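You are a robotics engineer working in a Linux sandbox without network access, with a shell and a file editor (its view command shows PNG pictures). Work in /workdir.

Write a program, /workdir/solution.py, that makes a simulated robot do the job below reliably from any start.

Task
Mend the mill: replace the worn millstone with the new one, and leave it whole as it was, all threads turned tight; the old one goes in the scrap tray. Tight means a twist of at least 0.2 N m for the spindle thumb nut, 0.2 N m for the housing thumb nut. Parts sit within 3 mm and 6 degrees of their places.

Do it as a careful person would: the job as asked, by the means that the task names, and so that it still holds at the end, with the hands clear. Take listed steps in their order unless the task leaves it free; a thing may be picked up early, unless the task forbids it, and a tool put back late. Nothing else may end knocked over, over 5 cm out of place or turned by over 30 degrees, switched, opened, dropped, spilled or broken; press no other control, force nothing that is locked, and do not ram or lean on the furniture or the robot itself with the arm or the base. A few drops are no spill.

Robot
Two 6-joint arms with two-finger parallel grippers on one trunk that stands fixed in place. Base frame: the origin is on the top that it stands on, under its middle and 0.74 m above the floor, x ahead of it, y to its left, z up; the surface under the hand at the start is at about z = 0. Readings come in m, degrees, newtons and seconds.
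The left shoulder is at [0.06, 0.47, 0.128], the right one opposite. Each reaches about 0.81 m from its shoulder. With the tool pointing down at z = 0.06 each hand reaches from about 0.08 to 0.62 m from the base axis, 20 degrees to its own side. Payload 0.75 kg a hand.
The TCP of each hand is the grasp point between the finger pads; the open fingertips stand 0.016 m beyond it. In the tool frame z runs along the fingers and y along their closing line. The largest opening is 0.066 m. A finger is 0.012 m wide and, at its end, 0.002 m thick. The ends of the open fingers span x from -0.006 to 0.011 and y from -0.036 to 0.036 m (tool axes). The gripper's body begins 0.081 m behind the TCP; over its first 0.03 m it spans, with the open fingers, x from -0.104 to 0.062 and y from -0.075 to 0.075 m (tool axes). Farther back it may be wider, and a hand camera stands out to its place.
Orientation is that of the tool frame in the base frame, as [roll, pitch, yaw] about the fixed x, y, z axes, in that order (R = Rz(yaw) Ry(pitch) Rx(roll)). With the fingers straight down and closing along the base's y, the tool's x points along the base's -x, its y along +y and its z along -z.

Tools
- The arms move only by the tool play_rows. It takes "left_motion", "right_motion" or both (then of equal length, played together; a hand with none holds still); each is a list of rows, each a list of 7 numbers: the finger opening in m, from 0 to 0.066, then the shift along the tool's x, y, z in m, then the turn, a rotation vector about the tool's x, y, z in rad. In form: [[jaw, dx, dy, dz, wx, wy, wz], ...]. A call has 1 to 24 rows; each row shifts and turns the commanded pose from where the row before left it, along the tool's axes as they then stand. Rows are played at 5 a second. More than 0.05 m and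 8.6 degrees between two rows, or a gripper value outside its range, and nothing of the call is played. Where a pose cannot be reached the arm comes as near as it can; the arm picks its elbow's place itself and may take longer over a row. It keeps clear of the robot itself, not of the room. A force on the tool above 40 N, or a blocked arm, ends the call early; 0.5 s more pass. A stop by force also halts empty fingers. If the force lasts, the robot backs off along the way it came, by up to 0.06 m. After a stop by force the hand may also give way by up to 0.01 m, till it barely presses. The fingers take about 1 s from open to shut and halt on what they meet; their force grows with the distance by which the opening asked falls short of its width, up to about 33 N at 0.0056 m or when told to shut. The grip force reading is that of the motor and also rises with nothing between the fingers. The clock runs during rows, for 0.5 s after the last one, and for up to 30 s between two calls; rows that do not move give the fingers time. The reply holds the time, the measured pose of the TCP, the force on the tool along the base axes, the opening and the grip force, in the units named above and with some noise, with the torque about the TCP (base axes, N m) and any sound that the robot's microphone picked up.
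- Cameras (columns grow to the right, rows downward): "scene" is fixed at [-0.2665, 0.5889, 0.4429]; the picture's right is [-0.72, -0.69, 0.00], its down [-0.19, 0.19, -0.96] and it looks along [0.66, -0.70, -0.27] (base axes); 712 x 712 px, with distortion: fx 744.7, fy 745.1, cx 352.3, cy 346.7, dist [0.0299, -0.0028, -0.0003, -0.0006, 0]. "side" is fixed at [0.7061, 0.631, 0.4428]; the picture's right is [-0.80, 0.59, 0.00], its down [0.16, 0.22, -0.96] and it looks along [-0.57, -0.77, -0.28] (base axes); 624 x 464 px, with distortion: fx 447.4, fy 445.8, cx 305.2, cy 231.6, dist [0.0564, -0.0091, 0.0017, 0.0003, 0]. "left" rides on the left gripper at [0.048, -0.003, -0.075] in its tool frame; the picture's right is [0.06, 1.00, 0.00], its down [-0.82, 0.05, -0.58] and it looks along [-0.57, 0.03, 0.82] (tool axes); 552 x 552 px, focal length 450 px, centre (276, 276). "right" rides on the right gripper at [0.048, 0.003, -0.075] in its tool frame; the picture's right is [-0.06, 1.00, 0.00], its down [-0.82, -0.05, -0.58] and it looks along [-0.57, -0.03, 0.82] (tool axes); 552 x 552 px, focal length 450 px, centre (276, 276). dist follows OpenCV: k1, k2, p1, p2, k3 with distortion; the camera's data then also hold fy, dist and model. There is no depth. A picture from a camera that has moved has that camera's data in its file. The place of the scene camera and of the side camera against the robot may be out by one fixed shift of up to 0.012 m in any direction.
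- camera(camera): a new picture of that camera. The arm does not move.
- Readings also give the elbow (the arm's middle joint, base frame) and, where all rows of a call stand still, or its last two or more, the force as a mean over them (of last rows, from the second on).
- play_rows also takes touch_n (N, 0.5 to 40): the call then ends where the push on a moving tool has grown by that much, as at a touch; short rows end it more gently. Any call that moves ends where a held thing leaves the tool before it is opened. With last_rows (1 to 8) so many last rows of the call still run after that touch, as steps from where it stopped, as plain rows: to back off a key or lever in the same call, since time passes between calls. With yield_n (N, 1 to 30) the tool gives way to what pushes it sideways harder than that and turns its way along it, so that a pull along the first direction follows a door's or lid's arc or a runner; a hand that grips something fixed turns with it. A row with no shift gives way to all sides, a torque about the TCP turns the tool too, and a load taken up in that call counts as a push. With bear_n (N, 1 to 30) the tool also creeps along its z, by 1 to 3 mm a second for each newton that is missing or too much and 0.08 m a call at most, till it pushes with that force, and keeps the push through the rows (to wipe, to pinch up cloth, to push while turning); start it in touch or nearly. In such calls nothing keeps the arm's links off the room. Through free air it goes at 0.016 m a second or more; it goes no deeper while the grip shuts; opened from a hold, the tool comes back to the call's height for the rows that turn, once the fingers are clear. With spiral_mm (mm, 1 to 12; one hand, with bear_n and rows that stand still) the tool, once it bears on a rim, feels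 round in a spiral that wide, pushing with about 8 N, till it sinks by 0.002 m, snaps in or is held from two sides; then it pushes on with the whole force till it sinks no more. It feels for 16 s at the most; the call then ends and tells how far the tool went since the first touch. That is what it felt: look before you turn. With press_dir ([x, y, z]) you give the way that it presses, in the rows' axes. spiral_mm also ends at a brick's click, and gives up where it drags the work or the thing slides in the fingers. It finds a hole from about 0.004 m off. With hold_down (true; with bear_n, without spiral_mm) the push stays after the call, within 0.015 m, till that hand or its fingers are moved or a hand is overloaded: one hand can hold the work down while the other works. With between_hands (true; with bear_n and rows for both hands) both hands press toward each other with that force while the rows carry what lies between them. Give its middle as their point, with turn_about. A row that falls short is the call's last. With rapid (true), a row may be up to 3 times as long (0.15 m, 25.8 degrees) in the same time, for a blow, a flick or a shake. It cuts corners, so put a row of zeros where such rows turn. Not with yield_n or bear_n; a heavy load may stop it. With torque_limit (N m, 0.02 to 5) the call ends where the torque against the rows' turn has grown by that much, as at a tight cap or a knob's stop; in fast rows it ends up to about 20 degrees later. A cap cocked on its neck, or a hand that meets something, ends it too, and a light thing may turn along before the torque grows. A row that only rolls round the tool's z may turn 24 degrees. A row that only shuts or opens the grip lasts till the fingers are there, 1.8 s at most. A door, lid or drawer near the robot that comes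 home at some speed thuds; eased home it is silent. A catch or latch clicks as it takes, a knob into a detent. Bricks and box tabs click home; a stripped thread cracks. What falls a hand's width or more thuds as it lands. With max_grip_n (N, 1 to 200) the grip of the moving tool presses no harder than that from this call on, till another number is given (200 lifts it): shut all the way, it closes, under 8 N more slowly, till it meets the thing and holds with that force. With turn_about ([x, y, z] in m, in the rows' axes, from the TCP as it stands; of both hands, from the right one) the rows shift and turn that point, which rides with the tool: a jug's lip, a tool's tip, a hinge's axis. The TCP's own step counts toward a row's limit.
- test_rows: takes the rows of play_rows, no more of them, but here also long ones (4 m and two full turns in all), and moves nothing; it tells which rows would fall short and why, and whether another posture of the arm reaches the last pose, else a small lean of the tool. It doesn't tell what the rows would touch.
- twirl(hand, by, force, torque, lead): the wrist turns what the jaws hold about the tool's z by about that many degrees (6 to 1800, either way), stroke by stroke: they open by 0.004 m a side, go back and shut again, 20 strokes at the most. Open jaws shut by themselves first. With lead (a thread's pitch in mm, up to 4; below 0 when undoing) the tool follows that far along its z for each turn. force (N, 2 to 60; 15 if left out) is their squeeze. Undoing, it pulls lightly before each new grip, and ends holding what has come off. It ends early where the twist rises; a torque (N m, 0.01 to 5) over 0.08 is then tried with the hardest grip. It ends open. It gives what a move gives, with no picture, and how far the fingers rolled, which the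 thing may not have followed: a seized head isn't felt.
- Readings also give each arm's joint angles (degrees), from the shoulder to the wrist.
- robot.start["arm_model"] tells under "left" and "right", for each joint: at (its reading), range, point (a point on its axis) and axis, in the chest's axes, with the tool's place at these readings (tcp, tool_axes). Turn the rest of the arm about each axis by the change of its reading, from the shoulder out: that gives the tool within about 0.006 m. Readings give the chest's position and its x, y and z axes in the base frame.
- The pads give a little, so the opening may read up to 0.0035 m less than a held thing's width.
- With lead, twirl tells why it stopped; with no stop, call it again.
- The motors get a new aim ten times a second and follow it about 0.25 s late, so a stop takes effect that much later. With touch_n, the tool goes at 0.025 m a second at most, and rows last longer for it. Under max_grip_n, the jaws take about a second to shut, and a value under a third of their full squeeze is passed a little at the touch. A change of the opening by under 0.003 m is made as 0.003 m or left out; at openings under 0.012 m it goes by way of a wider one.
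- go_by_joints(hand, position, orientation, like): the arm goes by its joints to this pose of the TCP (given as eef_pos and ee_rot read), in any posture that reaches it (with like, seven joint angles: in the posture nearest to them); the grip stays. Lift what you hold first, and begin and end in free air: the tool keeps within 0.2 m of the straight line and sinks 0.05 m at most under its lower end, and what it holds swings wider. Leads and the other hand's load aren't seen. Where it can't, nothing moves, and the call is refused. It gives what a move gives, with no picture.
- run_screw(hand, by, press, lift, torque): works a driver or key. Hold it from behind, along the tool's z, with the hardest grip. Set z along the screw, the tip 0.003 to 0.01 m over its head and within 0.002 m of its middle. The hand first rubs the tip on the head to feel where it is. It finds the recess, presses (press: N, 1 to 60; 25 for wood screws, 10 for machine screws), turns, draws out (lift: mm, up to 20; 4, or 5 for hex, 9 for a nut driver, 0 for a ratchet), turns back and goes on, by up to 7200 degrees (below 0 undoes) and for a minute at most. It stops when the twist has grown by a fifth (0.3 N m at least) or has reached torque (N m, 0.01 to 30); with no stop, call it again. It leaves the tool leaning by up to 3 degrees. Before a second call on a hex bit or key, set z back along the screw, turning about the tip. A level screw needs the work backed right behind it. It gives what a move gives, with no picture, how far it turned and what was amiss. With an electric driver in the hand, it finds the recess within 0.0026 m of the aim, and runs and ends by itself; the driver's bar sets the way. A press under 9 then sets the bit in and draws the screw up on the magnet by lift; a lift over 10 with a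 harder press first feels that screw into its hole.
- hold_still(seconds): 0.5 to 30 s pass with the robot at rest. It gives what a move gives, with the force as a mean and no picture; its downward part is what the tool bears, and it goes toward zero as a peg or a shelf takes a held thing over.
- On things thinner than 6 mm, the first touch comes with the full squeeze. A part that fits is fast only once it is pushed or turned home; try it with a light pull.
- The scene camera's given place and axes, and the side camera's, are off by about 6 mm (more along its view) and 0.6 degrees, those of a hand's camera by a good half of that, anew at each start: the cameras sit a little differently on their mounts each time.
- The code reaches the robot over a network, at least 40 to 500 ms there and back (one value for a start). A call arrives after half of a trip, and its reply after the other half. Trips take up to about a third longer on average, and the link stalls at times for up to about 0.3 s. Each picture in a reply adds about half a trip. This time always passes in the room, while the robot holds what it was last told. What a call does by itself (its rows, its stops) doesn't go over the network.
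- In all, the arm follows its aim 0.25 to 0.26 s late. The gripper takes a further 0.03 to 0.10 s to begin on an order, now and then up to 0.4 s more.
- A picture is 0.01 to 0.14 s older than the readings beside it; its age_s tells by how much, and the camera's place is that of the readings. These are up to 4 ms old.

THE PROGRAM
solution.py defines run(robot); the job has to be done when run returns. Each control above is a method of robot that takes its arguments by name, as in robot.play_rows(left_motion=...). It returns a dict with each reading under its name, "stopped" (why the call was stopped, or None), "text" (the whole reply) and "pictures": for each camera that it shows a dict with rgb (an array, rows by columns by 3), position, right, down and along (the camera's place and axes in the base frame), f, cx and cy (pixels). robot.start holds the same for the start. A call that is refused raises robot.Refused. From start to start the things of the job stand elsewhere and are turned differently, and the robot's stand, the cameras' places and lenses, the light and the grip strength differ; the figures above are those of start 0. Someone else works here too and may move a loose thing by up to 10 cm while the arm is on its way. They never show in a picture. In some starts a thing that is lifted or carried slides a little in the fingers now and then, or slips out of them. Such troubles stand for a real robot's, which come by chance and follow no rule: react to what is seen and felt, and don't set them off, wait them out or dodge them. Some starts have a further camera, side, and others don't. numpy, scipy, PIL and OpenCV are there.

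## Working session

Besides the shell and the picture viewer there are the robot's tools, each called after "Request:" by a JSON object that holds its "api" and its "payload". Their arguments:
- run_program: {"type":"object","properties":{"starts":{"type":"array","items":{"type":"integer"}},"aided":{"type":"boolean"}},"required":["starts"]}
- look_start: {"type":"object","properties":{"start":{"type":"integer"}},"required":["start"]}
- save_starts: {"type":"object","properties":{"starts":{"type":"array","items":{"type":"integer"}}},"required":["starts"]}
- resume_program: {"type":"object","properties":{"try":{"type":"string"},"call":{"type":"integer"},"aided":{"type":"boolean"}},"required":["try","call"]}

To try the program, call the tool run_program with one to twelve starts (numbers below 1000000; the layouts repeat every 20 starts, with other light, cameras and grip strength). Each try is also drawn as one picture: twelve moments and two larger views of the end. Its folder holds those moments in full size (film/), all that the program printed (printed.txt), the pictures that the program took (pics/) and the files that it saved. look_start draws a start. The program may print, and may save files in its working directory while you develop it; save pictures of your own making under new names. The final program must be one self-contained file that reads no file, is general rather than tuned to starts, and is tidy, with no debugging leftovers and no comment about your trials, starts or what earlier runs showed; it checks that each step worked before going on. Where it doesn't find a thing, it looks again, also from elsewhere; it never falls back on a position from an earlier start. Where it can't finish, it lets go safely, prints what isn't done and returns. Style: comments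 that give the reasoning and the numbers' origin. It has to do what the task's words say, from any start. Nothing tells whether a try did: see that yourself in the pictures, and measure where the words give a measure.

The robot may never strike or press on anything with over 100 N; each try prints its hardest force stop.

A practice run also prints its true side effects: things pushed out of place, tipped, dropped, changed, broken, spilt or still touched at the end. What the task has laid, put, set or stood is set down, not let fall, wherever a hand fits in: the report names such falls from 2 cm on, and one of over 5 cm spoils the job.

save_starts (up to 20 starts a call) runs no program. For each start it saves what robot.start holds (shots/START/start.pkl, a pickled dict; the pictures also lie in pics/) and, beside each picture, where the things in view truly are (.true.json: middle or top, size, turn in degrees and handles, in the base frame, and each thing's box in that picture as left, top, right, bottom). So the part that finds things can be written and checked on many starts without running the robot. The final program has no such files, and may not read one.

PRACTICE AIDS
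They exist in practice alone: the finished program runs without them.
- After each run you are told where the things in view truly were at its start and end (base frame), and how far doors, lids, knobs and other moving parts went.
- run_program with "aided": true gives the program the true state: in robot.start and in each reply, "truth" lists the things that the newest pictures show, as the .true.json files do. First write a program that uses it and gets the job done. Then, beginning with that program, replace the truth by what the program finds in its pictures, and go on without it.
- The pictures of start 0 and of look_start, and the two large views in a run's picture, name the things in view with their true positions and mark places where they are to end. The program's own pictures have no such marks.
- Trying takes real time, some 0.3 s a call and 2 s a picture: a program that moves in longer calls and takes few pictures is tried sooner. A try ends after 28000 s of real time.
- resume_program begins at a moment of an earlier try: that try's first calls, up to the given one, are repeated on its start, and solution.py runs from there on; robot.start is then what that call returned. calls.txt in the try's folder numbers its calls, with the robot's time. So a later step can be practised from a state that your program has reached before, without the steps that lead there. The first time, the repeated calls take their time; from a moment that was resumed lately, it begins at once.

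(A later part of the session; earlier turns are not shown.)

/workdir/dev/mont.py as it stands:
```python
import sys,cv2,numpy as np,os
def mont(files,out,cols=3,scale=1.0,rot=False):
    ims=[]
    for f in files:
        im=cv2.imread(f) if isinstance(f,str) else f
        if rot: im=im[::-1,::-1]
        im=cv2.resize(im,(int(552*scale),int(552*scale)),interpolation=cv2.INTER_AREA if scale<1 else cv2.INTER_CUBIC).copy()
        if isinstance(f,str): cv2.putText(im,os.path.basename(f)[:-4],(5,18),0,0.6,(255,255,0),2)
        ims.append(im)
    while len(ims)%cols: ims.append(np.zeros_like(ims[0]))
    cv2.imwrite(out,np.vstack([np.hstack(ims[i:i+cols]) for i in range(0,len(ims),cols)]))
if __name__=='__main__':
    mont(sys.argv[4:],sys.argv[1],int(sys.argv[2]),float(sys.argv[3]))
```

```bash
cd /workdir; cat src/f_job.py; cat dev/xd.py dev/build.py
```

```text
# ---------------------------------------------------------------- handling

STROKE = 165    # degrees to either side; the wrist's range ends at 175
AJAR = 0.036    # frees a nut by 5 mm a side and still lets the fingers turn beside the housing
NEEDED = 0.2    # N m, from the task
TIGHT = 0.33    # N m: a good margin over that, and short of where the pads slip on a nut


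class Job(Bench):

    # ---- choosing grips and places

    def grip_for(self, thing, pose, yaw, lean=0.):
        """The tool pose that takes a thing which stands at pose."""
        aside = thing.hold[0] * np.array([np.sin(yaw), -np.cos(yaw), 0])
        return downward(pose[:3, 3] + aside + (0, 0, thing.hold[1]), yaw, lean)

    def workable(self, arm, thing, tool):
        """True if the hand can come straight down to this pose, and open there."""
        points = apply(tool, hand_points(thing.opening))
        return (self.clearance(points, thing) > 0.002 and arm.reaches(tool)
                and arm.reaches(raised(tool, 0.04 + thing.entry)))

    def goal_for(self, arm, thing, held, pose):
        """The pose, turned if the thing is round, to which an arm can bring a thing that
        it holds so. None if there is none."""
        unrolled = arm.bearing(pose[:3, 3]) - facing(pose @ inv(held))
        for angle in unrolled + TURNS if thing.round else [0]:
            if self.workable(arm, thing, pose @ spin(angle) @ inv(held)):
                return pose @ spin(angle)
        return None

    def choose_grip(self, thing, goal):
        """The arm, yaw and lean with which a thing can be taken and brought to goal. The housing
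        is best gripped in line with its ears: then a tilt in the fingers moves both holes alike."""
        place = thing.pose[:3, 3]
        for lean, angle, arm in itertools.product(LEANS, TURNS, self.nearest(place)):
            yaw = angle + (arm.bearing(place) if thing.round else heading(thing.pose))
            tool = self.grip_for(thing, thing.pose, yaw, lean)
            if abs(wrap(yaw - arm.bearing(place))) < 2.1 and self.workable(arm, thing, tool) and (
                    goal is None or self.goal_for(arm, thing, inv(tool) @ thing.pose, goal) is not None):
                return arm, yaw, lean
        raise Trouble(f'no hand can get at the {thing.name}')

    def free_place(self, arm):
        """A place on the board for the held thing, with room for the fingers all round. The housing
        is long, so the round things go far out and leave it the middle."""
        thing = arm.held
        spots = [(x, y, BOARD) for x in np.arange(-0.11, 0.135, 0.01) for y in np.arange(-0.39, 0.395, 0.01)]
        turns = [0] if thing.round else np.radians([0, 45, -45, 90, -90])
        poses = np.array([frame(spot) @ spin(angle) for spot in spots for angle in turns])
        points = thing.points[::5] @ poses[:, :3, :3].transpose(0, 2, 1) + poses[:, None, :3, 3]
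        on_board = (np.abs(points[..., :2] - (0.01, 0)) < (0.145, 0.435)).all((1, 2))
        poses, points = self.board @ poses[on_board], apply(self.board, points[on_board])
        room = np.full(len(poses), 0.045)
        for outline in [BODY[0].points] + [apply(t.pose, t.points) for t in self.things if t.lying]:
            sides = ConvexHull(outline[:, :2]).equations
            room = np.minimum(room, (points[..., :2] @ sides[:, :2].T + sides[:, 2]).max(2).min(1))
        # Near its own shoulder the arm is folded too tightly to work well.
        away = norm((poses[:, :3, 3] - arm.shoulder)[:, :2], axis=1)
        merit = 20 * room + (1 if thing.round else -1) * norm(poses[:, :2, 3], axis=1)
        order = [k for k in np.argsort(-merit) if 0.22 < away[k] < 0.48 and room[k] > 0.012]
        for k in order[::3][:40]:
            goal = self.goal_for(arm, thing, thing.pose, poses[k])
            if goal is not None and abs(wrap(facing(goal @ inv(thing.pose)) - arm.bearing(goal[:3, 3]))) < 2:
                return goal
        raise Trouble(f'there is no room for the {thing.name}')

    # ---- taking and putting

    def descend(self, arm, goal):
        """Goes slowly down to goal, or till it touches. Returns how far above goal it is then."""
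        for _ in range(3):
            before = arm.pose[2, 3]
            stopped = arm.go(goal, step=0.003, loaded=True, touch_n=12)
            # The joints' friction can feign a touch; after a true one it gets no farther.
            if not stopped or arm.pose[2, 3] > before - 0.002:
                break
        return (arm.pose - goal)[2, 3]

    def take(self, thing, goal=None):
        """Gets a thing into a hand that can bring it to goal, and returns that arm."""
        if thing.holder:
            return thing.holder
        self.find(thing)
        arm, yaw, lean = self.choose_grip(thing, goal)
        clear = 0.026 + thing.height - thing.hold[1]    # the fingertips 10 mm over its top
        arm.jaw = min(OPEN, thing.width + 0.03)
        self.travel(arm, raised(self.grip_for(thing, thing.pose, yaw, lean), clear + 0.03))
        arm.jaw = thing.opening
        for height in (clear, clear - 0.005):
            view = self.look(arm)
            if thing.seated and not view.mill:
                raise Trouble('the mill is not where it was')
            if not thing.seated:
                thing.pose, share = self.sight(view, thing, thing.pose)
                if share < 0.45:
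                    thing.leave(None)
                    raise Trouble(f'the {thing.name} is not where it was')
            tool = self.grip_for(thing, thing.pose, yaw, lean)
            arm.go(raised(tool, height), step=0.012)
        if self.descend(arm, tool) > 0.006:
            raise Trouble(f'the fingers met something at the {thing.name}')
        before = arm.pose
        if abs(arm.grip(0) - thing.width) > 0.006:
            raise Trouble(f'the fingers did not get hold of the {thing.name}')
        seated = thing.seated
        self.hold(arm, thing, inv(before) @ thing.pose)
        self.lift(arm, thing.entry if seated else 0.005)
        self.look(arm)
        return arm

    def hold(self, arm, thing, held):
        """Notes a thing as held. Shutting, the fingers have centred it between them."""
        middle = apply(held, (0, 0, thing.hold[1]))[1]
        held[1, 3] -= middle - np.sign(middle) * thing.hold[0]
        thing.pose = thing.taken = held
        thing.holder, arm.held, thing.seated = arm, thing, False

    def lift(self, arm, length):
        """Draws the held thing straight up, off a stud of this length. The first short pull
        shows whether it is free: a long one would lift the whole mill."""
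        start = arm.pose
        for height in (0.007, length + 0.008):
            arm.go(raised(start, height), step=0.004, loaded=True)
            if (arm.pose - start)[2, 3] < height - 0.0062:
                thing = arm.held
                arm.go(start, step=0.004, loaded=True)
                self.let_go(arm)
                thing.seated = norm((thing.pose - thing.seat)[:3, 3]) < thing.entry
                raise Trouble(f'the {thing.name} sticks')

    def let_go(self, arm):
        thing = arm.held
        thing.leave(frame(thing.place[:3, 3]) @ spin(heading(thing.place)))
        arm.grip(thing.opening)

    def withdraw(self, arm):
        """Rises clear of what the open fingers stand round, and opens them for a view of it."""
        arm.go(raised(arm.pose, 0.045), step=0.012)
        if abs(arm.rolled) > 120:
            arm.roll(0)

    def set_down(self, arm, goal):
        """Stands the held thing at goal, from just above it, and sees that it stays there."""
        thing = arm.held
        arm.go(raised(goal, 0.028) @ inv(thing.pose), step=0.012)
        if self.descend(arm, raised(goal, -0.003) @ inv(thing.pose)) > 0.009:
            arm.go(raised(arm.pose, 0.03), step=0.012)
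            raise Trouble(f'the {thing.name} met something on its way down')
        self.let_go(arm)
        thing.pose[2, 3] = goal[2, 3]
        self.withdraw(arm)
        thing.pose, share = self.sight(self.look(arm), thing, thing.pose)
        if share < 0.4:
            thing.leave(None)
            raise Trouble(f'the {thing.name} did not stay where it was put')

    def park(self, arm):
        goal = self.free_place(arm)
        self.travel(arm, raised(goal, 0.045) @ inv(arm.held.pose))
        self.look(arm)
        self.set_down(arm, goal)

    def reachable(self, arm, pose):
        """goal_for the held thing; if the grip does not allow it, the thing is put by."""
        thing = arm.held
        goal = self.goal_for(arm, thing, thing.pose, pose)
        if goal is None:
            self.park(arm)
            raise Trouble(f'the {thing.name} has to be gripped anew')
        return goal

    def insert(self, arm):
        """Brings the held thing onto its stud, or into its rim. The play there is about 1 mm, and
        so is the arm's aim, so it pecks lightly: a map tells where the way in is likely to be, and
        each peck that lands on the edge rules out the spot under it."""
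        thing = arm.held
        goal = self.reachable(arm, thing.seat)

        def over(height, aside=(0, 0, 0)):
            return frame((*aside[:2], height)) @ goal @ spin(aside[2]) @ inv(thing.pose)

        def off():
            return (thing.place - goal)[:3, 3]

        # The housing hides the mill from right above, so the first look is from nearer the robot.
        self.travel(arm, over(thing.entry + 0.04, (0 if thing.round else -0.06, 0, 0)))
        if not self.look(arm).mill:
            raise Trouble('the mill is not where it was')
        if not thing.round:
            arm.go(over(thing.entry + 0.03), step=0.012)
        spots = grid(0.004, 0.0002)[:, :2]
        chance = np.exp(-0.5 * (norm(spots, axis=1) / 0.0011) ** 2)
        catches = np.exp(-(norm(spots[:, None] - spots, axis=2) / 0.0011) ** 4)
        for peck in range(14):
            aside = (*spots[(catches @ chance).argmax()], 0 if thing.round else 0.008 * (0, 0, 1, -1)[peck % 4])
            if peck % 3 == 0:
                arm.go(over(thing.entry + 0.013, aside), step=0.008)
                self.look(arm)
            for height in (0.008, 0.004):
                arm.go(over(thing.entry + height, aside), step=0.004)
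            arm.go(over(thing.entry - 0.0055, aside), step=0.002, loaded=True)
            landed = off()[:2]
            if off()[2] < thing.entry - 0.003:
                # Slides down the stud, letting it lead sideways.
                if off()[2] > thing.rest:
                    self.descend(arm, over(thing.rest - 0.002, (*landed / 2, aside[2])))
                self.look(arm)
                if off()[2] < thing.rest + 0.003 and tilt(thing.place) < np.radians(4):
                    self.let_go(arm)
                    thing.pose, thing.seated = raised(thing.seat, thing.rest), True
                    return
                arm.go(raised(arm.pose, thing.entry + 0.005 - off()[2]), step=0.004, loaded=True)
            chance *= 1 - 0.9 * np.exp(-(norm(spots - landed, axis=1) / 0.0011) ** 4)
        arm.go(raised(arm.pose, 0.02), step=0.008)
        self.park(arm)
        raise Trouble(f'the {thing.name} found no way in')

    def sits(self, arm, thing):
        """Sees, from above, whether a thing sits in its place."""
        view = self.look(arm, thing)
        others = self.around(arm) + [(p, view.world) for p in self.mill(thing)]
        T, _, share, _ = view.fit(thing.pieces, view.world @ thing.seat, spread((0.001, 0.001, 0.004), 2), others)
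        T = inv(view.world) @ T
        return share > 0.4 and norm((T - thing.seat)[:3, 3]) < 0.003 and tilt(T) < np.radians(5)

    # ---- threads

    def straddle(self, nut):
        """Brings the open fingers of the nearer arm round a nut that is on its stud."""
        arm = self.nearest(nut.seat[:3, 3])[0]
        tool = self.grip_for(nut, nut.seat, arm.bearing(nut.seat[:3, 3]))
        if norm((arm.pose - tool)[:3, 3]) > 0.012:
            arm.jaw = AJAR + 0.006
            self.travel(arm, raised(tool, 0.055))
            for height in (0.032, 0.024):
                if not self.look(arm).mill:
                    raise Trouble('the mill is not where it was')
                arm.go(raised(tool, height), step=0.012)
            if self.descend(arm, tool) > 0.006:
                raise Trouble(f'the fingers met something at the {nut.name}')
        return arm

    def wind_back(self, arm, nut, angle, height):
        """Opens, rolls the wrist back to an angle, and centres on the nut if it has strayed."""
        arm.roll(angle, AJAR)
        tool = self.grip_for(nut, raised(nut.seat, height), facing(arm.pose))
        if np.abs(gap(tool, arm.pose) / (0.002, 0.002, 0.003, 0.02, 0.02, 1)).max() > 1:
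            arm.go(tool, step=0.01)

    def stroke(self, arm, nut, angle, **options):
        stopped = arm.roll(angle, 0, **options)
        if arm.opening < nut.width - 0.006:
            raise Trouble(f'the fingers lost the {nut.name}')
        return stopped

    def unscrew(self, nut):
        """Undoes a nut with strokes of the wrist, and lifts it off. The threads have six turns,
        so from the seventh stroke on a light pull tries whether it is free."""
        arm = self.straddle(nut)
        nut.tight = False
        for count in range(1, 14):
            self.wind_back(arm, nut, STROKE, min(count / 8, 0.9) * nut.rest)
            self.stroke(arm, nut, -STROKE)
            if count >= 7:
                before = arm.pose
                arm.go(raised(before, 0.005), step=0.005, loaded=True)
                if (arm.pose - before)[2, 3] > 0.002:
                    break
                arm.go(before, step=0.005, loaded=True)
        else:
            raise Trouble(f'the {nut.name} does not come off')
        for each in self.arms:
            each.unsettle(0.001, 0.5)
        self.hold(arm, nut, inv(before) @ raised(nut.seat, nut.rest))
        self.lift(arm, nut.entry - nut.rest)
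        arm.roll(0)

    def tighten(self, arm, nut):
        """Turns a nut on in steps of 2 degrees and reads the twist at rest, since a stop on torque
        overshoots and then springs back. The wrist's friction, read with open fingers, is taken off."""
        self.wind_back(arm, nut, -30, 0)
        arm.roll(-24)
        friction, best = max(arm.torque(), 0.05), 0.
        arm.grip(0)
        for angle in range(-22, 8, 2):
            self.stroke(arm, nut, angle)
            best = max(best, arm.torque() - friction)
            if best > TIGHT:
                break
        arm.grip(AJAR)
        return best

    def screw(self, nut):
        """Runs a nut down and turns it tight. The last strokes are slow, to meet the seat gently."""
        arm, twists = self.straddle(nut), [0.]
        for count in range(14):
            self.wind_back(arm, nut, -STROKE, max(0.8 - count / 7, 0) * nut.rest)
            if count in (0, 8, 10):     # a light push lets the thread take
                arm.grip(0)
                arm.go(raised(arm.pose, -0.002), loaded=True)
            if self.stroke(arm, nut, STROKE, step=23.9 if count < 6 else 8, torque_limit=0.2):
                twists.append(self.tighten(arm, nut))
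                if twists[-1] > TIGHT or sum(t > 1.1 * NEEDED for t in twists) > 2:
                    break
        for each in self.arms:
            each.unsettle(0.001, 0.5)
        arm.roll(0, AJAR + 0.006)
        self.withdraw(arm)
        nut.pose = nut.seat
        nut.tight = twists[-1] > 1.1 * NEEDED and self.sits(arm, nut)

    # ---- the steps

    def take_off(self, thing):
        if thing.seated and thing.rest:
            self.unscrew(thing)
        elif thing.seated:
            self.take(thing)
        self.find(thing)
        if thing.holder or thing.pose[2, 3] > DECK / 2:
            self.park(self.take(thing))

    def scrap(self, thing):
        def floor():
            return raised(self.tray.pose, TRAY_FLOOR)

        self.find(self.tray)
        self.find(thing)
        if thing.lying and norm((thing.pose - floor())[:3, 3]) < 0.04:
            return
        arm = self.take(thing, floor())
        self.travel(arm, raised(self.reachable(arm, floor()), 0.06) @ inv(thing.pose))
        self.tray.pose, share = self.sight(self.look(arm), self.tray, self.tray.pose)
        if share < 0.4:
            self.tray.leave(None)
            raise Trouble('the scrap tray is not where it was')
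        self.set_down(arm, self.reachable(arm, floor()))

    def put_on(self, thing):
        if thing.seated:        # an earlier attempt left it amiss
            self.take_off(thing)
        arm = self.take(thing, thing.seat)
        self.insert(arm)
        if thing.rest:
            self.screw(thing)
            if not thing.tight:
                raise Trouble(f'the {thing.name} did not go down tight')
        else:
            self.withdraw(arm)
            if not self.sits(arm, thing):
                raise Trouble(f'the {thing.name} does not sit right')

    def recover(self):
        """Frees the empty hands and takes stock anew."""
        for arm in self.arms:
            if not arm.held and arm.pose[2, 3] < 0.25:
                arm.grip(max(arm.jaw, min(OPEN, arm.opening + 0.012)))
                self.withdraw(arm)
        self.survey()

    def attempt(self, step, *things):
        """Does a step, and after any trouble recovers and does it again from where things stand."""
        for count in range(6):
            try:
                if count:
                    self.recover()
                step(*things)
                return True
            except (Trouble, self.robot.Refused) as trouble:
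                print(f'Trouble: {trouble}.')
        return False

    def stand_back(self):
        for arm in self.arms:
            if arm.held:
                self.park(arm)
            self.retire(arm)

    def steps(self):
        covers = [self.funnel, *self.nuts, self.housing, self.spindle_nut]
        return ([('find the mill', self.survey)]
                + [(f'take off the {thing.name}', self.take_off, thing) for thing in covers]
                + [('put the worn stone in the scrap tray', self.scrap, self.worn)]
                + [(f'put on the {thing.name}', self.put_on, thing) for thing in [self.new] + covers[::-1]])


def run(robot):
    job = Job(robot)
    steps = job.steps()
    while steps and job.attempt(*steps[0][1:]):
        steps.pop(0)
    if not job.attempt(job.stand_back):
        steps.append(('take the hands clear',))
    print('Not done: ' + '; '.join(step[0] for step in steps) if steps else 'The mill is mended.')
import sys,traceback
sys.path.insert(0,'/workdir/dev')
import harness
RB=[None]; STEP=[0]; RESUME=None
def say(*a): RB[0].say(*a)
_print=print
def print(*a): _print(*a); say('PRINT',*a)
def err(T,U):
    d=gap(T,U); return np.r_[d[:3]*1e3,np.degrees(d[3:])]
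def tr(key): return [(t['centre'],t.get('yaw'),t.get('tilt')) for t in RB[0].truth or [] if key and key in t['name'] and 'centre' in t] or ''
TN={'funnel':'funnel','left housing nut':'housing thumb','right housing nut':'housing thumb','housing':'stone housing','spindle nut':'spindle','worn stone':'worn','new stone':'new','scrap tray':'tray'}
def hook(cls,name,after):
    f=getattr(cls,name)
    def g(self,*a,**k):
        before=self.pose if cls is Arm else None
        r=f(self,*a,**k); after(self,before,r,*a,**k); return r
    setattr(cls,name,g)
def _go(a,before,r,*G,**k):
    extra=''
    if a.held is not None and a.held.seat is not None:
        d=err(a.pose@a.held.pose,a.held.seat)
        if np.abs(d[:2]).max()<12: extra=f'vs seat {np.round(d[:3],1)}'
    say('go',a.hand[0],np.round(G[-1][:3,3]*1e3),'err',np.round(err(a.pose,G[-1]),1),'F',a.reply[a.hand+'_contact_force'],a.opening,'T' if k.get('touch_n') else 'L' if k.get('loaded') else '',extra,r[:60])
def _roll(a,before,r,to,*_,**k):
    p=a.pose; say('roll',a.hand[0],to,'->',round(a.rolled,1),np.round(p[:3,3]*1e3,1),'F',a.reply[a.hand+'_contact_force'],'M',a.reply[a.hand+'_moment'][2],a.opening,a.reply[a.hand+'_finger_force'],r[:60])
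def _grip(a,before,r,o): say('grip',a.hand[0],o,r,a.reply[a.hand+'_finger_force'],np.round(err(a.pose,before),1))
hook(Arm,'go',_go); hook(Arm,'roll',_roll); hook(Arm,'grip',_grip); hook(Arm,'torque',lambda a,b,r: say('torque',round(r,3)))
FITS=[]
_fit=View.fit
def fit(v,*a,**k):
    r=_fit(v,*a,**k); FITS.append(r); return r
View.fit=fit
hook(Bench,'sight_held',lambda B,_,r,*a: setattr(B,'_held',r))
_look=Bench.look
def look(B,a,*args,**k):
    p=a.pose; g=a.held.pose if a.held else None; t=a.held; FITS.clear()
    try: v=_look(B,a,*args,**k)
    finally: B.step=STEP[0]; RB[0].state('bench',B)
    say('look',a.hand[0],v.mill,round(FITS[-1][2],2),FITS[-1][3],np.round(err(a.pose,p),1),*((t.name,round(B._held,2),np.round(err(t.pose,g),1),'at',np.round(t.place[:3,3]*1e3,1),'tilt',np.round(np.degrees(t.place[:2,2]),1),tr(TN[t.name])) if t and t.pose is not None else ()))
    return v
Bench.look=look
QUIET=[0]
def _sight(B,_,r,view,thing,*a,**k):
    if not QUIET[0]: say('sight',thing.name,np.round(r[0][:3,3]*1e3,1),round(np.degrees(heading(r[0])),1),round(r[1],2),tr(TN[thing.name]))
hook(Bench,'sight',_sight)
_search=Bench.search
def search(B,view,t):
    QUIET[0]=1; _search(B,view,t); QUIET[0]=0
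    say('search',t.name,None if t.pose is None else np.round(np.r_[t.pose[:3,3]*1e3,np.degrees(heading(t.pose)),np.degrees(tilt(t.pose))],1),tr(TN[t.name]))
Bench.search=search
hook(Bench,'search_mill',lambda B,_,r,a,v: (say('search_mill',r is not None,a.camera_fits,np.round(inv(a.stand)[:3,3]*1e3,1),np.round([f[2] for f in FITS[-6:]],2)),RB[0].state('bench',B)))
hook(Job,'sits',lambda B,_,r,a,t: say('sits',t.name,r,round(FITS[-1][2],2),np.round(err(a.pose@a.camera@FITS[-1][0],t.seat),1),tr(TN[t.name])))
hook(Job,'tighten',lambda B,_,r,a,t: say('TIGHTEN',t.name,round(r,3)))
hook(Job,'choose_grip',lambda B,_,r,t,g: say('choose',t.name,r[0].hand,round(np.degrees(r[1])),r[2]))
_attempt=Job.attempt
def attempt(B,step,*things):
    names=[s[1:] for s in Job_steps(B)]; STEP[0]=names.index((step,*things)) if (step,*things) in names else 99
    say('STEP',STEP[0],step.__name__,[t.name for t in things]); return _attempt(B,step,*things)
Job.attempt=attempt; Job_steps=Job.steps
def glob_one(run):
    import glob; return glob.glob('/workdir/runs/'+run+'*')[0]
def restore(run,n,R):
    O=harness.load(run,n,R); B=Job.__new__(Job)
    class Fake: start=harness.read(glob_one('005_start0'))[0][2]
    Job.__init__(B,Fake); B.robot=R
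    for k,v in O.__dict__.items():
        if isinstance(v,(np.ndarray,float,int,set)): setattr(B,k,v)
    m={id(o):t for o,t in zip(O.things,B.things)}
    for a,o in zip(B.arms,O.arms):
        a.__dict__.update(o.__dict__); a.held=m.get(id(o.held))
    for o in O.things:
        t=m[id(o)]; t.pose,t.seated=o.pose,o.seated; t.holder=B.arms[O.arms.index(o.holder)] if o.holder else None
        for k in('taken','tight','last'):
            if hasattr(o,k): setattr(t,k,getattr(o,k))
    return B
_run=run
def run(robot):
    R=RB[0]=harness.Rob(robot,globals())
    try:
        if RESUME:
            B=restore(*RESUME[:2],R); Job.steps=lambda s: Job_steps(s)[B.step:B.step+RESUME[2]]; Job.__init__=lambda s,r: s.__dict__.update(B.__dict__)
        _run(R)
    except Exception: traceback.print_exc(); say(traceback.format_exc())
import glob,sys
def text(): return ''.join(open(f).read() for f in sorted(glob.glob('/workdir/src/*.py')))
if __name__=='__main__':
    t=text()
    for f in sys.argv[1:]: t+='\n\n'+open(f).read()
    open('/workdir/solution.py','w').write(t.rstrip()+'\n')
    compile(t,'solution.py','exec')
```

```bash
cd /workdir; cat dev/harness.py dev/show.py dev/crop.py dev/lib.py; ls runs/010_start22 | head -20; wc -l runs/010_start*/log.txt; cut -c1-200 runs/010_start22/log.txt | head -150
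```

```text
"""Development only: logs calls, saves and restores the program's state."""
import pickle,io,time,numpy as np,os
G={}
def _mk(name): return object.__new__(G[name])
class P(pickle.Pickler):
    def persistent_id(s,o): return 'robot' if isinstance(o,Rob) else None
    def reducer_override(s,o):
        n=type(o).__name__
        if n in G and G[n] is type(o) and not isinstance(o,(type,Exception)) and n in('Arm','Chain','Thing','Piece','Bench','Job'):
            return _mk,(n,),dict(o.__dict__)
        return NotImplemented
class U(pickle.Unpickler):
    def persistent_load(s,p): return s.robot
def dumps(o):
    b=io.BytesIO(); P(b).dump(o); return b.getvalue()
def loads(b,robot=None):
    u=U(io.BytesIO(b)); u.robot=robot; return u.load()
class Rob:
    def __init__(s,robot,g,n=0):
        G.update(g); s.r=robot; s.start=robot.start; s.Refused=robot.Refused; s.n=n; s.f=open('log.pkl','wb'); s.t=open('log.txt','w'); s.truth=robot.start.get('truth'); s.time=robot.start.get('time_s',0); s.t0=time.time()
        s.put('start',{k:v for k,v in robot.start.items()})
    def put(s,tag,o): pickle.dump((s.n,tag,o),s.f); s.f.flush()
    def say(s,*a):
        with np.printoptions(linewidth=220,suppress=True,precision=2): print(f'[{s.n} {s.time:.0f}s r{time.time()-s.t0:.0f}]',*a,file=s.t,flush=True)
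    def __getattr__(s,name):
        f=getattr(s.r,name)
        def call(**kw):
            s.n+=1
            r=f(**kw)
            s.time=r.get('time_s',s.time); s.truth=r.get('truth',s.truth)
            s.put(name,(kw,r))
            if name not in('play_rows','camera') or r.get('stopped') or any(w in r.get('text','').lower() for w in('sound','hear','thud','crack','click')):
                skip=('left_','right_','chest','time_s','left j','right j','truth')
                s.say(name,{k:v for k,v in kw.items() if 'motion' not in k},'|',' / '.join(l for l in r['text'].split('\n') if not l.startswith(skip))[:700])
            return r
        return call
    def snap(s,tag,o):
        open(f'snap_{s.n:04d}_{tag}.pkl','wb').write(dumps(o)); s.say('SNAP',tag)
    def state(s,tag,o): s.put(tag,dumps(o))
def read(d):
    out=[]
    with open(os.path.join(d,'log.pkl'),'rb') as f:
        while True:
            try: out.append(pickle.load(f))
            except EOFError: return out
def load(run,n,R):
    import glob
    d=glob.glob('/workdir/runs/'+run+'*')[0]
    st=[o for k,tag,o in read(d) if tag=='bench' and k==n]
    B=loads(st[-1] if st else open(glob.glob(d+f'/snap_{n:04d}_*')[0],'rb').read(),R)
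    R.n=n
    return B
"usage: show.py run scale cols [call numbers]"
from lib import *
import harness
harness.G.update(globals())
def frames(d):
    L=harness.read(d); out=[]; pic=None
    for n,tag,o in L:
        if tag=='camera': h=o[0]['camera']; pic=(n,h,o[1]['pictures'][h],o[1].get('truth'))
        if tag=='bench' and pic: out.append((*pic,o)); pic=None
    return out
def overlay(n,h,pic,truth,st,scale=2):
    B=harness.loads(st); a=getattr(B,h); v=View(pic); W=inv(a.pose@a.camera)
    items=[(B.mill(),W,B.around(a))]
    for t in B.things:
        if not t.seated and t.pose is not None: items.append((t.pieces,W@B.where(t),B.around(a,t)+[(p,W) for p in B.mill()]))
    im=draw(v,items,scale); cv2.putText(im,f'{n} {h}',(8,44),0,1.5,(255,255,0),3); return im
if __name__=='__main__':
    d=glob.glob('/workdir/runs/'+sys.argv[1]+'*')[0]; want=[int(x) for x in sys.argv[4:]]
    mont([overlay(*f) for f in frames(d) if not want or f[0] in want],'/workdir/dev/m.png',int(sys.argv[3]),float(sys.argv[2]))
from show import *
def crop(f,p,half,size=400,fn=None):
    n,h,pic,truth,st=f; B=harness.loads(st); a=getattr(B,h); v=View(pic); W=inv(a.pose@a.camera)
    X=apply(W,p); c=v.pixels(X); r=half/X[2]*v.f; k=size/(2*r)
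    M=np.array([[k,0,size/2-k*c[0]],[0,k,size/2-k*c[1]]])
    im=cv2.warpAffine(v.rgb[:,:,::-1].copy(),M,(size,size),flags=cv2.INTER_CUBIC)
    if fn is not None:
        for u in v.pixels(apply(W,fn)): cv2.circle(im,tuple(np.round((M@np.r_[u,1])*16).astype(int)),16,(255,255,0),-1,cv2.LINE_AA,4)
    cv2.putText(im,str(n),(4,18),0,0.6,(255,255,0),2)
    return im
if __name__=='__main__':
    F={f[0]:f for f in frames('/workdir/runs/008_start0')}; F.update({1000+f[0]:f for f in frames('/workdir/runs/005_start0')})
    stud=lambda y: lathe((0.003,0.099),(0.003,0.117),y=y)[::2]
    sp=lathe((0.003,0.103),(0.003,0.135),(0.02,0.103))[::2]
    ims=[crop(F[199],(0,-STUD,0.11),0.016,fn=stud(-STUD)),crop(F[129],(0,STUD,0.11),0.016,fn=stud(STUD)),crop(F[199],(0,0,0.115),0.028,fn=sp),crop(F[206],(0,0,0.115),0.028,fn=sp),
      crop(F[186],(0,0,0.127),0.012,fn=lathe((0.004,0.123),(0.003,0.135))[::2]),crop(F[119],(0,0,0.13),0.03),crop(F[129],(0,0,0.13),0.03),crop(F[61],(0,STUD,0.11),0.012,fn=lathe((0.004,0.105),(0.003,0.117),y=STUD)[::2]),
      crop(F[1022],(0,0,0.185),0.04),crop(F[110],(0,-STUD,0.11),0.018,fn=lathe((0.004,0.105),(0.003,0.117),y=-STUD)[::2]),crop(F[110],(0,0,0.15),0.03,fn=lathe((0.0175,0.161),(0.0035,0.141))[::2]),crop(F[1022],(0,-STUD,0.115),0.02)]
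    mont(ims,'m.png',4,400/552)
import sys,pickle,glob,os
sys.path.insert(0,'/workdir/dev')
import build
exec(compile(build.text(),'all','exec'))
from mont import mont
np.set_printoptions(linewidth=200,suppress=True,precision=2)
def draw(view,items,scale=2):
    "items: (pieces,T,others)"
    im=cv2.resize(view.rgb[:,:,::-1],None,fx=scale,fy=scale,interpolation=cv2.INTER_CUBIC)
    for pieces,T,others in items:
        P,N,E,W=view.edges(pieces,T,others)
        if not len(P): continue
        uv=view.pixels(apply(T,P)); at,s=view.crossings(uv,N,E,3); good=((s>0)&(np.abs(at)<1.5)).any(1)
        for p,g in zip(uv,good):
            cv2.circle(im,tuple(int(round(x)) for x in ((p+.5)*scale-.5)*16),int(0.8*scale*16),(255,255,0) if g else (255,0,255),-1,cv2.LINE_AA,4)
    return im
calls.txt
film
film.png
log.pkl
log.txt
pics
printed.txt
solution.py
    15 runs/010_start20/log.txt
   539 runs/010_start22/log.txt
   487 runs/010_start29/log.txt
   540 runs/010_start35/log.txt
  1581 total
[0 0s r0] STEP 0 survey []
[1 3s r3] go l [240. 200. 330.] err [ 1.   1.5 -2.7  0.3  0.3 -0.2] F [-2.6, 5.1, -6.0] 0.066   
[2 3s r8] search_mill True 1 [326.3 -25.1  -0. ] [0.76 0.76 0.76 0.76 0.76 0.76]
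[3 8s r12] go l [-61. 119. 260.] err [ 1.   1.1  0.7 -0.   0.2  0.1] F [0.0, 0.9, 1.0] 0.066   
[4 8s r14] look l True 0.72 391 [ 1.4 -0.3 -0.9 -0.  -0.1 -0. ]
[5 10s r16] go l [-120.  257.  260.] err [ 1.2  0.6  2.  -0.1 -0.3  0.2] F [2.4, -6.2, 3.3] 0.066   
[6 10s r16] look l True 0.74 221 [-0.2  0.4  1.   0.  -0.1  0. ]
[6 10s r17] search new stone [-63.8 286.3  14.2  -0.1   0. ] [([0.25, 0.251, 0.024], 134.0, 0)]
[6 10s r17] search scrap tray None [([0.385, -0.265, 0.028], -90.0, 0)]
[7 13s r20] go l [ -5. 324. 260.] err [ 1.6 -3.6 -2.4 -0.1  0.3 -0.1] F [-5.5, 3.1, -4.7] 0.066   
[8 13s r21] look l False 0.0 0 [ 0.1 -0.1 -0.  -0.   0.  -0. ]
[8 13s r21] search scrap tray None [([0.385, -0.265, 0.028], -90.0, 0)]
[9 16s r23] go l [-26. 468. 258.] err [-4.   0.3  1.5  0.3 -0.1 -0.3] F [4.6, -1.3, 4.7] 0.066   
[10 18s r26] go r [ 240. -200.  330.] err [ 1.5  0.4 -0.4 -0.4  0.5 -0.1] F [-4.0, -6.0, -7.4] 0.066   
[11 18s r30] search_mill True 1 [309.4 -29.9  -0.1] [0.77 0.77 0.77 0.77 0.55 0.77]
[12 23s r34] go r [ -63. -110.  260.] err [ 1.9 -0.4  3.4  0.4 -0.7  0.3] F [4.2, 6.3, 4.4] 0.066   
[13 23s r35] look r True 0.76 399 [-0.4  1.2  0.   0.2  0.3 -0. ]
[14 26s r37] go r [-121. -249.  260.] err [-3.3 -0.6 -0.5  0.4 -0.   0.1] F [2.9, 4.7, 3.2] 0.066   
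[15 26s r39] look r True 0.75 228 [ 0.  -0.4  0.4 -0.  -0.1  0.1]
[15 26s r39] sight new stone [-63.8 286.3  14.2] -0.1 0.0 [([0.25, 0.251, 0.024], 134.0, 0)]
[15 26s r39] search new stone [-63.8 286.3  14.2  -0.1   0. ] [([0.25, 0.251, 0.024], 134.0, 0)]
[15 26s r40] search scrap tray [  80.3 -230.9   14.5    0.8    0. ] [([0.385, -0.265, 0.028], -90.0, 0)]
[16 29s r44] go r [  -4. -313.  260.] err [ 0.1 -0.1 -3.  -0.4  0.2 -0.1] F [-5.6, -2.7, -4.0] 0.066   
[17 29s r44] look r False 0.0 0 [ 0.  0. -0.  0.  0. -0.]
[17 29s r45] sight scrap tray [  71.1 -230.    13.9] -0.0 0.76 [([0.385, -0.265, 0.028], -90.0, 0)]
[17 29s r45] STEP 1 take_off ['funnel']
[17 29s r45] choose funnel right 35 0
[18 32s r48] go r [ 28. -40. 277.] err [ 0.2  0.7 -0.9 -0.   0.4 -0.4] F [-9.1, -11.8, -8.7] 0.034   
[19 32s r49] look r True 0.74 191 [ 0.1  0.3  1.4  0.   0.1 -0. ]
[20 34s r51] go r [ 28. -40. 247.] err [ 1.1  0.9 -0.9 -0.1 -0.2  0.1] F [9.3, 14.0, 6.3] 0.02   
[21 34s r52] look r True 0.67 187 [-0.1 -0.1 -0.4  0.  -0.   0. ]
[22 36s r53] go r [ 28. -40. 242.] err [-0.9  1.7 -0.4  0.3  0.3  0.2] F [10.9, 13.4, 6.4] 0.02   
[23 38s r55] go r [ 28. -40. 220.] err [ 0.7  0.1  0.7 -0.1 -0.1 -0.1] F [8.8, 12.9, 4.5] 0.02 T  
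[24 40s r59] grip r 0 0.0023 33.1 [ 0.2 -0.9  0.4 -0.2 -0.  -0.2]
[25 41s r63] go r [ 29. -41. 228.] err [-0.7 -0.3 -2.2 -0.3  0.2 -0.2] F [-5.4, -7.8, -6.5] 0.0023 L vs seat [-0.3 -1.9  4.9] 
[26 43s r67] go r [ 29. -41. 241.] err [-1.1 -1.6  1.1 -0.4  0.1 -0.2] F [-8.2, -12.8, -7.3] 0.0023 L vs seat [-0.5 -3.4 21. ] 
[27 43s r68] look r True 1.0 81 [ 0.   0.1  0.1  0.  -0.   0. ] funnel 0.57 [-0.2 -0.3 -0.5  0.1 -0.3 -0.5] at [ -0.1  -3.4 170.6] tilt [-0.3  0.6] [([0.315, -0.038, 0.206], -91.0, 0)]
[29 50s r80] go r [ -17. -427.  130.] err [ 1.4 -1.3  0.9 -0.   0.2 -0.3] F [1.2, 1.2, 2.5] 0.0023   
[30 50s r81] look r False 0.0 0 [ 0.1  0.   0.1 -0.  -0.  -0. ] funnel 0.66 [-0.2 -0.1  0.6  0.   0.   0.1] at [ -28.3 -381.3   59.4] tilt [0.2 0.1] [([0.285, -0.416, 0.095], -111.0, 0)]
[31 52s r83] go r [ -17. -427.  114.] err [-0.8 -0.7 -0.4  0.   0.1  0.2] F [0.4, 0.1, 2.5] 0.0023   
[32 55s r89] go r [ -17. -427.   83.] err [ 0.4 -0.9  2.7 -0.3 -0.4 -0.4] F [-1.8, -2.5, 10.2] 0.0023 T  
[33 56s r94] grip r 0.02 0.0205 0.0 [-0.5  0.   0.   0.1  0.1  0. ]
[34 58s r95] go r [ -17. -428.  130.] err [-2.2  0.5  3.2 -0.1 -0.3  0. ] F [-1.5, -2.0, -4.0] 0.0205   
[35 58s r96] look r False 0.0 0 [ 0.  0.  0. -0. -0. -0.]
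[35 58s r96] sight funnel [ -29.9 -379.2   14.4] -19.4 0.79 [([0.283, -0.414, 0.05], -111.0, 0)]
[35 58s r96] STEP 2 take_off ['left housing nut']
[36 62s r100] go l [  0.  76. 182.] err [ 0.2  2.6  1.4 -0.2  0.3  0.3] F [-6.9, 10.6, -3.8] 0.0421   
[37 62s r102] look l True 0.84 294 [ 0.  -0.2  0.2 -0.1  0.   0.1]
[38 64s r103] go l [  0.  76. 159.] err [ 2.5 -0.4  0.2 -0.1 -0.5 -0.1] F [-1.5, 3.5, 0.9] 0.0421   
[39 64s r104] look l True 0.86 325 [ 0.1 -0.1 -0.2  0.   0.  -0. ]
[40 66s r106] go l [  0.  76. 151.] err [ 1.3 -0.9  0.5 -0.2  0.   0.2] F [6.5, -8.9, 2.8] 0.0421   
[41 68s r108] go l [  0.  76. 127.] err [ 0.7 -0.6 -1.5 -0.  -0.1  0.2] F [2.1, -2.0, 2.8] 0.0421 T  
[42 71s r111] roll l 165 -> 164.5 [  0.1  76.6 123. ] F [-1.2, 3.4, 0.9] M 0.08 0.0361 0.1 
[43 72s r112] go l [  0.  76. 128.] err [-0.4 -0.5 -2.6  0.2  0.2 -0.3] F [5.9, -8.6, 0.2] 0.0361   
[44 76s r127] roll l -165 -> -164.2 [  0.2  76.  126.8] F [1.1, -0.3, 0.1] M -0.07 0.0251 32.5 
[45 80s r132] roll l 165 -> 163.8 [  0.3  76.  126.6] F [5.0, -6.5, 0.2] M 0.07 0.0361 0.0 
[46 84s r147] roll l -165 -> -164.3 [  0.3  75.8 127.7] F [4.3, -5.6, 1.0] M -0.11 0.0251 33.4 
[47 88s r153] roll l 165 -> 164.3 [ -0.3  76.3 127.7] F [1.3, -2.8, -2.2] M 0.09 0.0361 0.1 
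[48 92s r168] roll l -165 -> -164.5 [  0.3  76.9 128.3] F [3.7, -4.4, 3.1] M -0.08 0.0253 33.3 
[49 95s r172] roll l 165 -> 164.1 [ -0.2  77.1 127.9] F [-0.5, 2.0, -3.2] M 0.06 0.0361 0.0 
[50 99s r186] roll l -165 -> -164.3 [ -0.1  77.5 128.7] F [0.5, -0.5, -0.5] M -0.1 0.0253 33.2 
[51 103s r191] roll l 165 -> 164.1 [ -0.6  74.9 128.8] F [4.7, -6.4, 1.2] M 0.03 0.0361 0.0 
[52 106s r205] roll l -165 -> -164.3 [  0.2  76.2 129.8] F [1.8, -4.0, 1.7] M -0.14 0.0253 33.0 
[53 110s r210] roll l 165 -> 164.3 [ -0.3  75.9 128.2] F [1.1, -2.9, -0.2] M 0.08 0.0361 0.0 
[54 112s r211] go l [  0.  76. 132.] err [ 1.2 -0.3  1.4 -0.1 -0.3 -0.1] F [-5.4, 10.0, -3.0] 0.0361   
[55 115s r223] roll l -165 -> -164.5 [  0.3  75.3 133.6] F [-2.9, 7.0, -0.8] M -0.14 0.0253 32.9 
[56 119s r228] roll l 165 -> 164.2 [  1.   74.1 133.6] F [-0.6, 0.7, 0.4] M 0.09 0.0361 0.0 
[57 123s r243] roll l -165 -> -164.4 [  0.4  75.  134.2] F [2.6, -2.2, 4.3] M -0.11 0.0253 33.1 
[58 124s r247] go l [  0.  75. 139.] err [ 0.1 -0.6  1.8 -0.  -0.   0.5] F [0.1, -0.2, -0.8] 0.0253 L  
[59 126s r249] go l [  0.  74. 148.] err [-0.1  0.5  0.5  0.2  0.2  0.4] F [0.0, 1.2, -4.2] 0.0253 L vs seat [ 0.1  0.  20.3] 
[60 127s r251] go l [  0.  74. 157.] err [-0.7  0.4 -1.6  0.3  0.1  0. ] F [-0.4, 0.4, -4.5] 0.0253 L vs seat [-0.5 -0.1 27.2] 
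[61 129s r254] roll l 0 -> -1.1 [  0.3  73.3 158.9] F [4.5, -5.7, -0.3] M 0.07 0.0251 33.3 
[62 135s r263] go l [129. 390.  82.] err [-1.7 -1.7  0.3 -0.2  0.   0. ] F [1.2, -0.2, 3.1] 0.0251   
[63 135s r265] look l False 0.0 0 [-0.1  0.   0.1  0.1  0.  -0. ] left housing nut 0.58 [ 0.9 -0.1  1.  -0.   0.7  0.1] at [127.3 388.4  58.4] tilt [ 0.8 -0.1] [([0.441, 0.353, 0.067], -62.0, 2), ([0.
[64 136s r267] go l [130. 390.  66.] err [-0.4  1.5 -0.1  0.4  0.2 -0.1] F [1.4, -0.4, 2.2] 0.0251   
[65 140s r273] go l [130. 390.  35.] err [ 0.1 -0.7  4.  -0.3 -0.4  0. ] F [-0.8, 0.3, 11.2] 0.0251 T  
[66 141s r275] grip l 0.042300000000000004 0.0421 0.1 [-0.9  0.2 -4.4  0.2  0.5 -0. ]
[67 142s r277] go l [129. 390.  80.] err [-2.3  1.1  0.4  0.2  0.2  0.4] F [-0.1, 1.2, -4.8] 0.0421   
[68 142s r278] look l False 0.0 0 [-0.  0.  0.  0.  0. -0.]
[68 142s r278] sight left housing nut [130.9 388.6  14.1] -120.4 0.96 [([0.444, 0.354, 0.024], -62.0, 0), ([0.315, -0.111, 0.115], -90.0, 0)]
[68 142s r278] STEP 3 take_off ['right housing nut']
[69 145s r281] go l [-26. 468. 220.] err [-2.5  0.5 -0.9  0.  -0.2 -0.4] F [1.5, -0.3, -1.8] 0.0421   
[70 148s r284] go r [  0. -76. 182.] err [-0.7 -1.3  0.6 -0.4  0.3 -0.2] F [-5.9, -8.2, -3.6] 0.0423   
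[71 148s r285] look r True 0.85 284 [-0.1  0.7 -0.4  0.1  0.   0.1]
[72 150s r287] go r [  0. -76. 159.] err [ 0.2  0.6 -0.6  0.1 -0.1  0.5] F [-0.5, 2.0, 3.4] 0.0423   
[73 150s r288] look r True 0.87 311 [-0.2 -0.1  0.2  0.   0.1 -0. ]
[74 152s r290] go r [  0. -76. 151.] err [ 0.8  0.6 -0.7  0.1 -0.2 -0.1] F [1.4, 1.7, 3.4] 0.0423   
[75 154s r292] go r [  0. -76. 127.] err [ 1.   0.6 -0.   0.1 -0.2 -0.2] F [0.5, 0.4, 3.2] 0.0423 T  
[76 157s r294] roll r 165 -> 164.4 [  1.2 -76.3 124.1] F [1.8, 0.9, 1.4] M 0.08 0.0363 0.1 
[77 158s r295] go r [  0. -76. 128.] err [-1.4 -0.7 -2.2 -0.5  0.5  0.2] F [-1.5, 0.8, -4.6] 0.0363   
[78 162s r311] roll r -165 -> -164.6 [ -0.7 -76.8 127.1] F [1.3, 2.6, 0.6] M -0.13 0.0253 32.8 
[79 166s r316] roll r 165 -> 164.3 [ -0.8 -76.1 127.6] F [1.6, 1.8, -2.6] M 0.07 0.0363 0.1 
[80 170s r332] roll r -165 -> -164.0 [  0.4 -76.1 128.7] F [3.1, 3.4, 0.1] M -0.1 0.0251 32.8 
[81 173s r337] roll r 165 -> 164.4 [  0.  -76.4 129.7] F [2.0, 2.9, -1.6] M 0.09 0.0361 0.0 
[82 177s r351] roll r -165 -> -163.9 [  0.6 -76.6 130.5] F [3.6, 6.4, 1.3] M -0.13 0.0251 33.2 
[83 181s r356] roll r 165 -> 164.7 [  0.8 -76.7 130.5] F [2.8, 2.2, -1.7] M 0.11 0.0361 0.0 
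[84 185s r369] roll r -165 -> -164.1 [  0.5 -76.3 131.3] F [2.4, 3.2, 0.3] M -0.11 0.0251 32.9 
[85 189s r374] roll r 165 -> 164.3 [  0.6 -76.4 131.3] F [1.4, 1.7, -2.7] M 0.1 0.0361 0.1 
[86 192s r387] roll r -165 -> -164.1 [ -0.2 -76.6 131.8] F [0.4, 1.1, 1.2] M -0.12 0.0253 33.2 
[87 196s r391] roll r 165 -> 164.3 [  0.2 -75.3 131.7] F [0.9, 2.5, -1.7] M 0.08 0.0361 0.1 
[88 200s r404] roll r -165 -> -164.3 [  0.7 -76.4 132.7] F [2.2, 5.0, 2.5] M -0.07 0.0251 33.0 
[89 204s r408] roll r 165 -> 164.1 [  0.6 -76.4 132.7] F [-0.6, -2.6, -1.1] M 0.08 0.0361 0.0 
[90 208s r420] roll r -165 -> -164.5 [  0.6 -76.5 133.2] F [-2.9, -3.5, -0.6] M -0.1 0.0251 33.4 
[91 209s r425] go r [  1. -77. 138.] err [ 0.2  0.1  0.7 -0.1 -0.1  0.1] F [0.8, 1.5, -4.4] 0.0251 L  
[92 210s r427] go r [  1. -76. 146.] err [-0.4 -0.6  0.2 -0.1  0.1 -0.1] F [-0.7, -0.1, -4.7] 0.0251 L vs seat [ 0.2 -1.2 18.9] 
[93 212s r429] go r [  1. -76. 155.] err [ 0.2 -0.6  1.1  0.   0.   0. ] F [-0.1, 0.1, -4.6] 0.0251 L vs seat [ 0.9 -1.1 28.8] 
[94 214s r432] roll r 0 -> -1.0 [  1.6 -75.5 158. ] F [1.1, 2.0, -2.0] M 0.08 0.0251 33.1 
[95 219s r440] go r [ 130. -390.   81.] err [ 1.4 -2.9  0.   0.1 -0.5 -0.2] F [1.3, -0.8, 3.4] 0.0251   
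[96 219s r442] look r False 0.0 0 [-0.  -0.2  0.1 -0.1  0.  -0. ] right housing nut 0.6 [ 0.2 -0.2  0.2 -0.1  0.1  0. ] at [ 131.3 -393.3   59. ] tilt [-0.4 -0.1] [([0.444, 0.354, 0.024], -62.0, 0), (
[97 221s r444] go r [ 130. -390.   64.] err [ 0.3 -0.  -0.4  0.1 -0.3 -0.4] F [0.3, -0.9, 2.9] 0.0251   
[98 224s r450] go r [ 130. -390.   33.] err [ 1.3  1.1  3.2  0.  -0.3  0. ] F [1.6, -0.3, 7.7] 0.0251 T  
[99 226s r454] grip r 0.042300000000000004 0.0421 0.1 [ 0.7 -0.3  0.4  0.  -0.2 -0. ]
[100 228s r455] go r [ 132. -389.   82.] err [-1.7  0.7 -0.  -0.2  0.6  0.2] F [-0.3, 0.3, -5.1] 0.0421   
[101 228s r456] look r False 0.0 0 [-0. -0.  0. -0.  0. -0.]
[101 228s r456] sight right housing nut [ 131.3 -388.7   14.1] 148.7 0.67 [([0.444, 0.354, 0.024], -62.0, 0), ([0.444, -0.423, 0.024], -159.0, 0)]
[101 228s r456] STEP 4 take_off ['housing']
[101 228s r456] choose housing right 0 0
[102 233s r461] go r [  0.   0. 217.] err [-2.2 -1.1  0.3  0.2  0.2  0.2] F [-6.0, -13.2, -6.4] 0.066   
[103 233s r463] look r True 0.94 402 [ 0.2  0.2  0.3 -0.3  0.  -0. ]
[104 234s r464] go r [  0.   0. 187.] err [ 0.2  2.8  0.   0.1  0.1 -0.2] F [7.2, 13.8, 4.3] 0.066   
[105 234s r465] look r True 0.94 401 [-0.1 -0.2 -0.1 -0.1  0.   0. ]
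[106 236s r467] go r [  0.   0. 182.] err [ 1.7  0.7  0.6 -0.1 -0.5  0.3] F [5.4, 12.2, 3.7] 0.066   
[107 239s r469] go r [  0.   0. 157.] err [ 0.   0.7  1.2  0.3  0.2 -0.3] F [6.8, 12.5, 3.1] 0.066 T  
[108 240s r473] grip r 0 0.0495 32.6 [ 0.1 -0.6 -1.2 -0.1  0.1 -0. ]
[109 242s r477] go r [  0.   0. 164.] err [-0.  -1.  -0.4 -0.1  0.3 -0.2] F [-0.9, -2.5, -6.6] 0.0495 L vs seat [-0.3 -1.2  5.4] 
[110 244s r483] go r [  0.   0. 185.] err [ 0.  -2.3 -1.1 -0.6  0.3 -0.4] F [-7.6, -13.3, -7.6] 0.0495 L vs seat [-0.3 -3.  25.7] 
[111 244s r484] look r False 0.0 0 [ 0.  0. -0.  0. -0. -0.] housing 0.95 [-0.7 -0.  -0.8 -0.1 -0.5  0.1] at [  0.5  -3.  125.5] tilt [-0.1  0.6] [([0.315, -0.037, 0.157], -90.0, 1)]
[112 250s r493] go r [ -90. -220.  117.] err [ 0.8 -1.  -0.6 -0.   0.2 -0.4] F [1.5, 0.6, 1.5] 0.0495   
[113 250s r495] look r False 0.0 0 [ 0.   0.1 -0.1  0.3 -0.  -0. ] housing 0.91 [-0.2  0.  -0.  -0.  -0.2 -0.1] at [ -89.2 -220.6   58.3] tilt [-0.  -0.3] [([0.225, -0.255, 0.089], -90.0, 0)]
[114 251s r497] go r [ -90. -220.  100.] err [-0.6  0.4 -0.2  0.2  0.1  0.2] F [0.2, 0.1, 1.6] 0.0495   
[115 254s r504] play_rows {'touch_n': 12} | stopped in row 12 (right hand): the force on the tool changed by as much as was asked; the commanded pose now lies on the row's line, as far along as the to
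[115 254s r504] go r [ -90. -220.   69.] err [ 0.2  0.   6.  -0.1 -0.5  0.1] F [0.3, 0.2, -0.1] 0.0495 T  stopped in row 12 (right hand): the force on the tool change
[116 256s r509] play_rows {'touch_n': 12} | stopped in row 3 (right hand): the force on the tool changed by as much as was asked; the commanded pose now lies on the row's line, as far along as the too
[116 256s r509] go r [ -90. -220.   69.] err [ 0.2 -0.1  5.9  0.  -0.1  0.2] F [1.5, 2.5, 2.9] 0.0495 T  stopped in row 3 (right hand): the force on the tool changed
[117 257s r513] grip r 0.066 0.066 0.1 [ 0.2 -0.  -0.   0.  -0.1 -0. ]
[118 259s r514] go r [ -90. -220.  120.] err [-0.8 -1.2 -0.8 -0.1  0.  -0.1] F [-1.3, -1.0, -5.0] 0.066   
[119 259s r515] look r False 0.0 0 [ 0.  0. -0.  0. -0. -0.]
[119 259s r515] sight housing [ -90.1 -219.5   13.7] 2.2 0.97 [([0.224, -0.255, 0.045], -88.0, 0)]
[119 259s r515] STEP 5 take_off ['spindle nut']
[120 262s r518] go r [  0.   0. 199.] err [ 1.   0.1  0.3 -0.3 -0.1 -0.1] F [-7.2, -12.2, -5.7] 0.0421   
[121 262s r519] look r True 0.91 316 [-0.2  0.2 -0.2  0.  -0.   0. ]
[122 264s r521] go r [  0.   0. 176.] err [-0.3  1.8 -1.4  0.2  0.1  0.1] F [6.6, 12.9, 3.3] 0.0421   
[123 264s r522] look r True 0.89 339 [ 0.1 -0.2 -0.1  0.  -0.  -0. ]
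[124 265s r523] go r [  0.   0. 168.] err [ 1.4  0.8 -0.7 -0.1 -0.3  0.2] F [7.2, 12.4, 2.5] 0.0421   
[125 268s r526] go r [  0.   0. 144.] err [-0.5 -0.2  0.  -0.1 -0.   0.1] F [6.7, 12.5, 1.7] 0.0421 T  
[126 270s r528] roll r 165 -> 164.2 [ -1.3   0.5 143.9] F [5.5, 11.9, 1.3] M 0.08 0.0361 0.1 
[127 274s r541] roll r -165 -> -163.9 [  0.3   0.1 144.7] F [1.8, 3.6, -0.5] M -0.14 0.0251 33.0 
[128 277s r545] roll r 165 -> 164.3 [ -0.1  -0.8 143.1] F [5.7, 8.3, 1.5] M 0.1 0.0361 0.0 
[129 281s r559] roll r -165 -> -164.1 [ -0.2  -0.5 144. ] F [7.2, 12.8, 3.0] M -0.1 0.0251 33.0 
[130 285s r564] roll r 165 -> 164.3 [ -1.7  -2.1 144.1] F [-2.2, -5.0, -4.4] M 0.09 0.0361 0.0 
```

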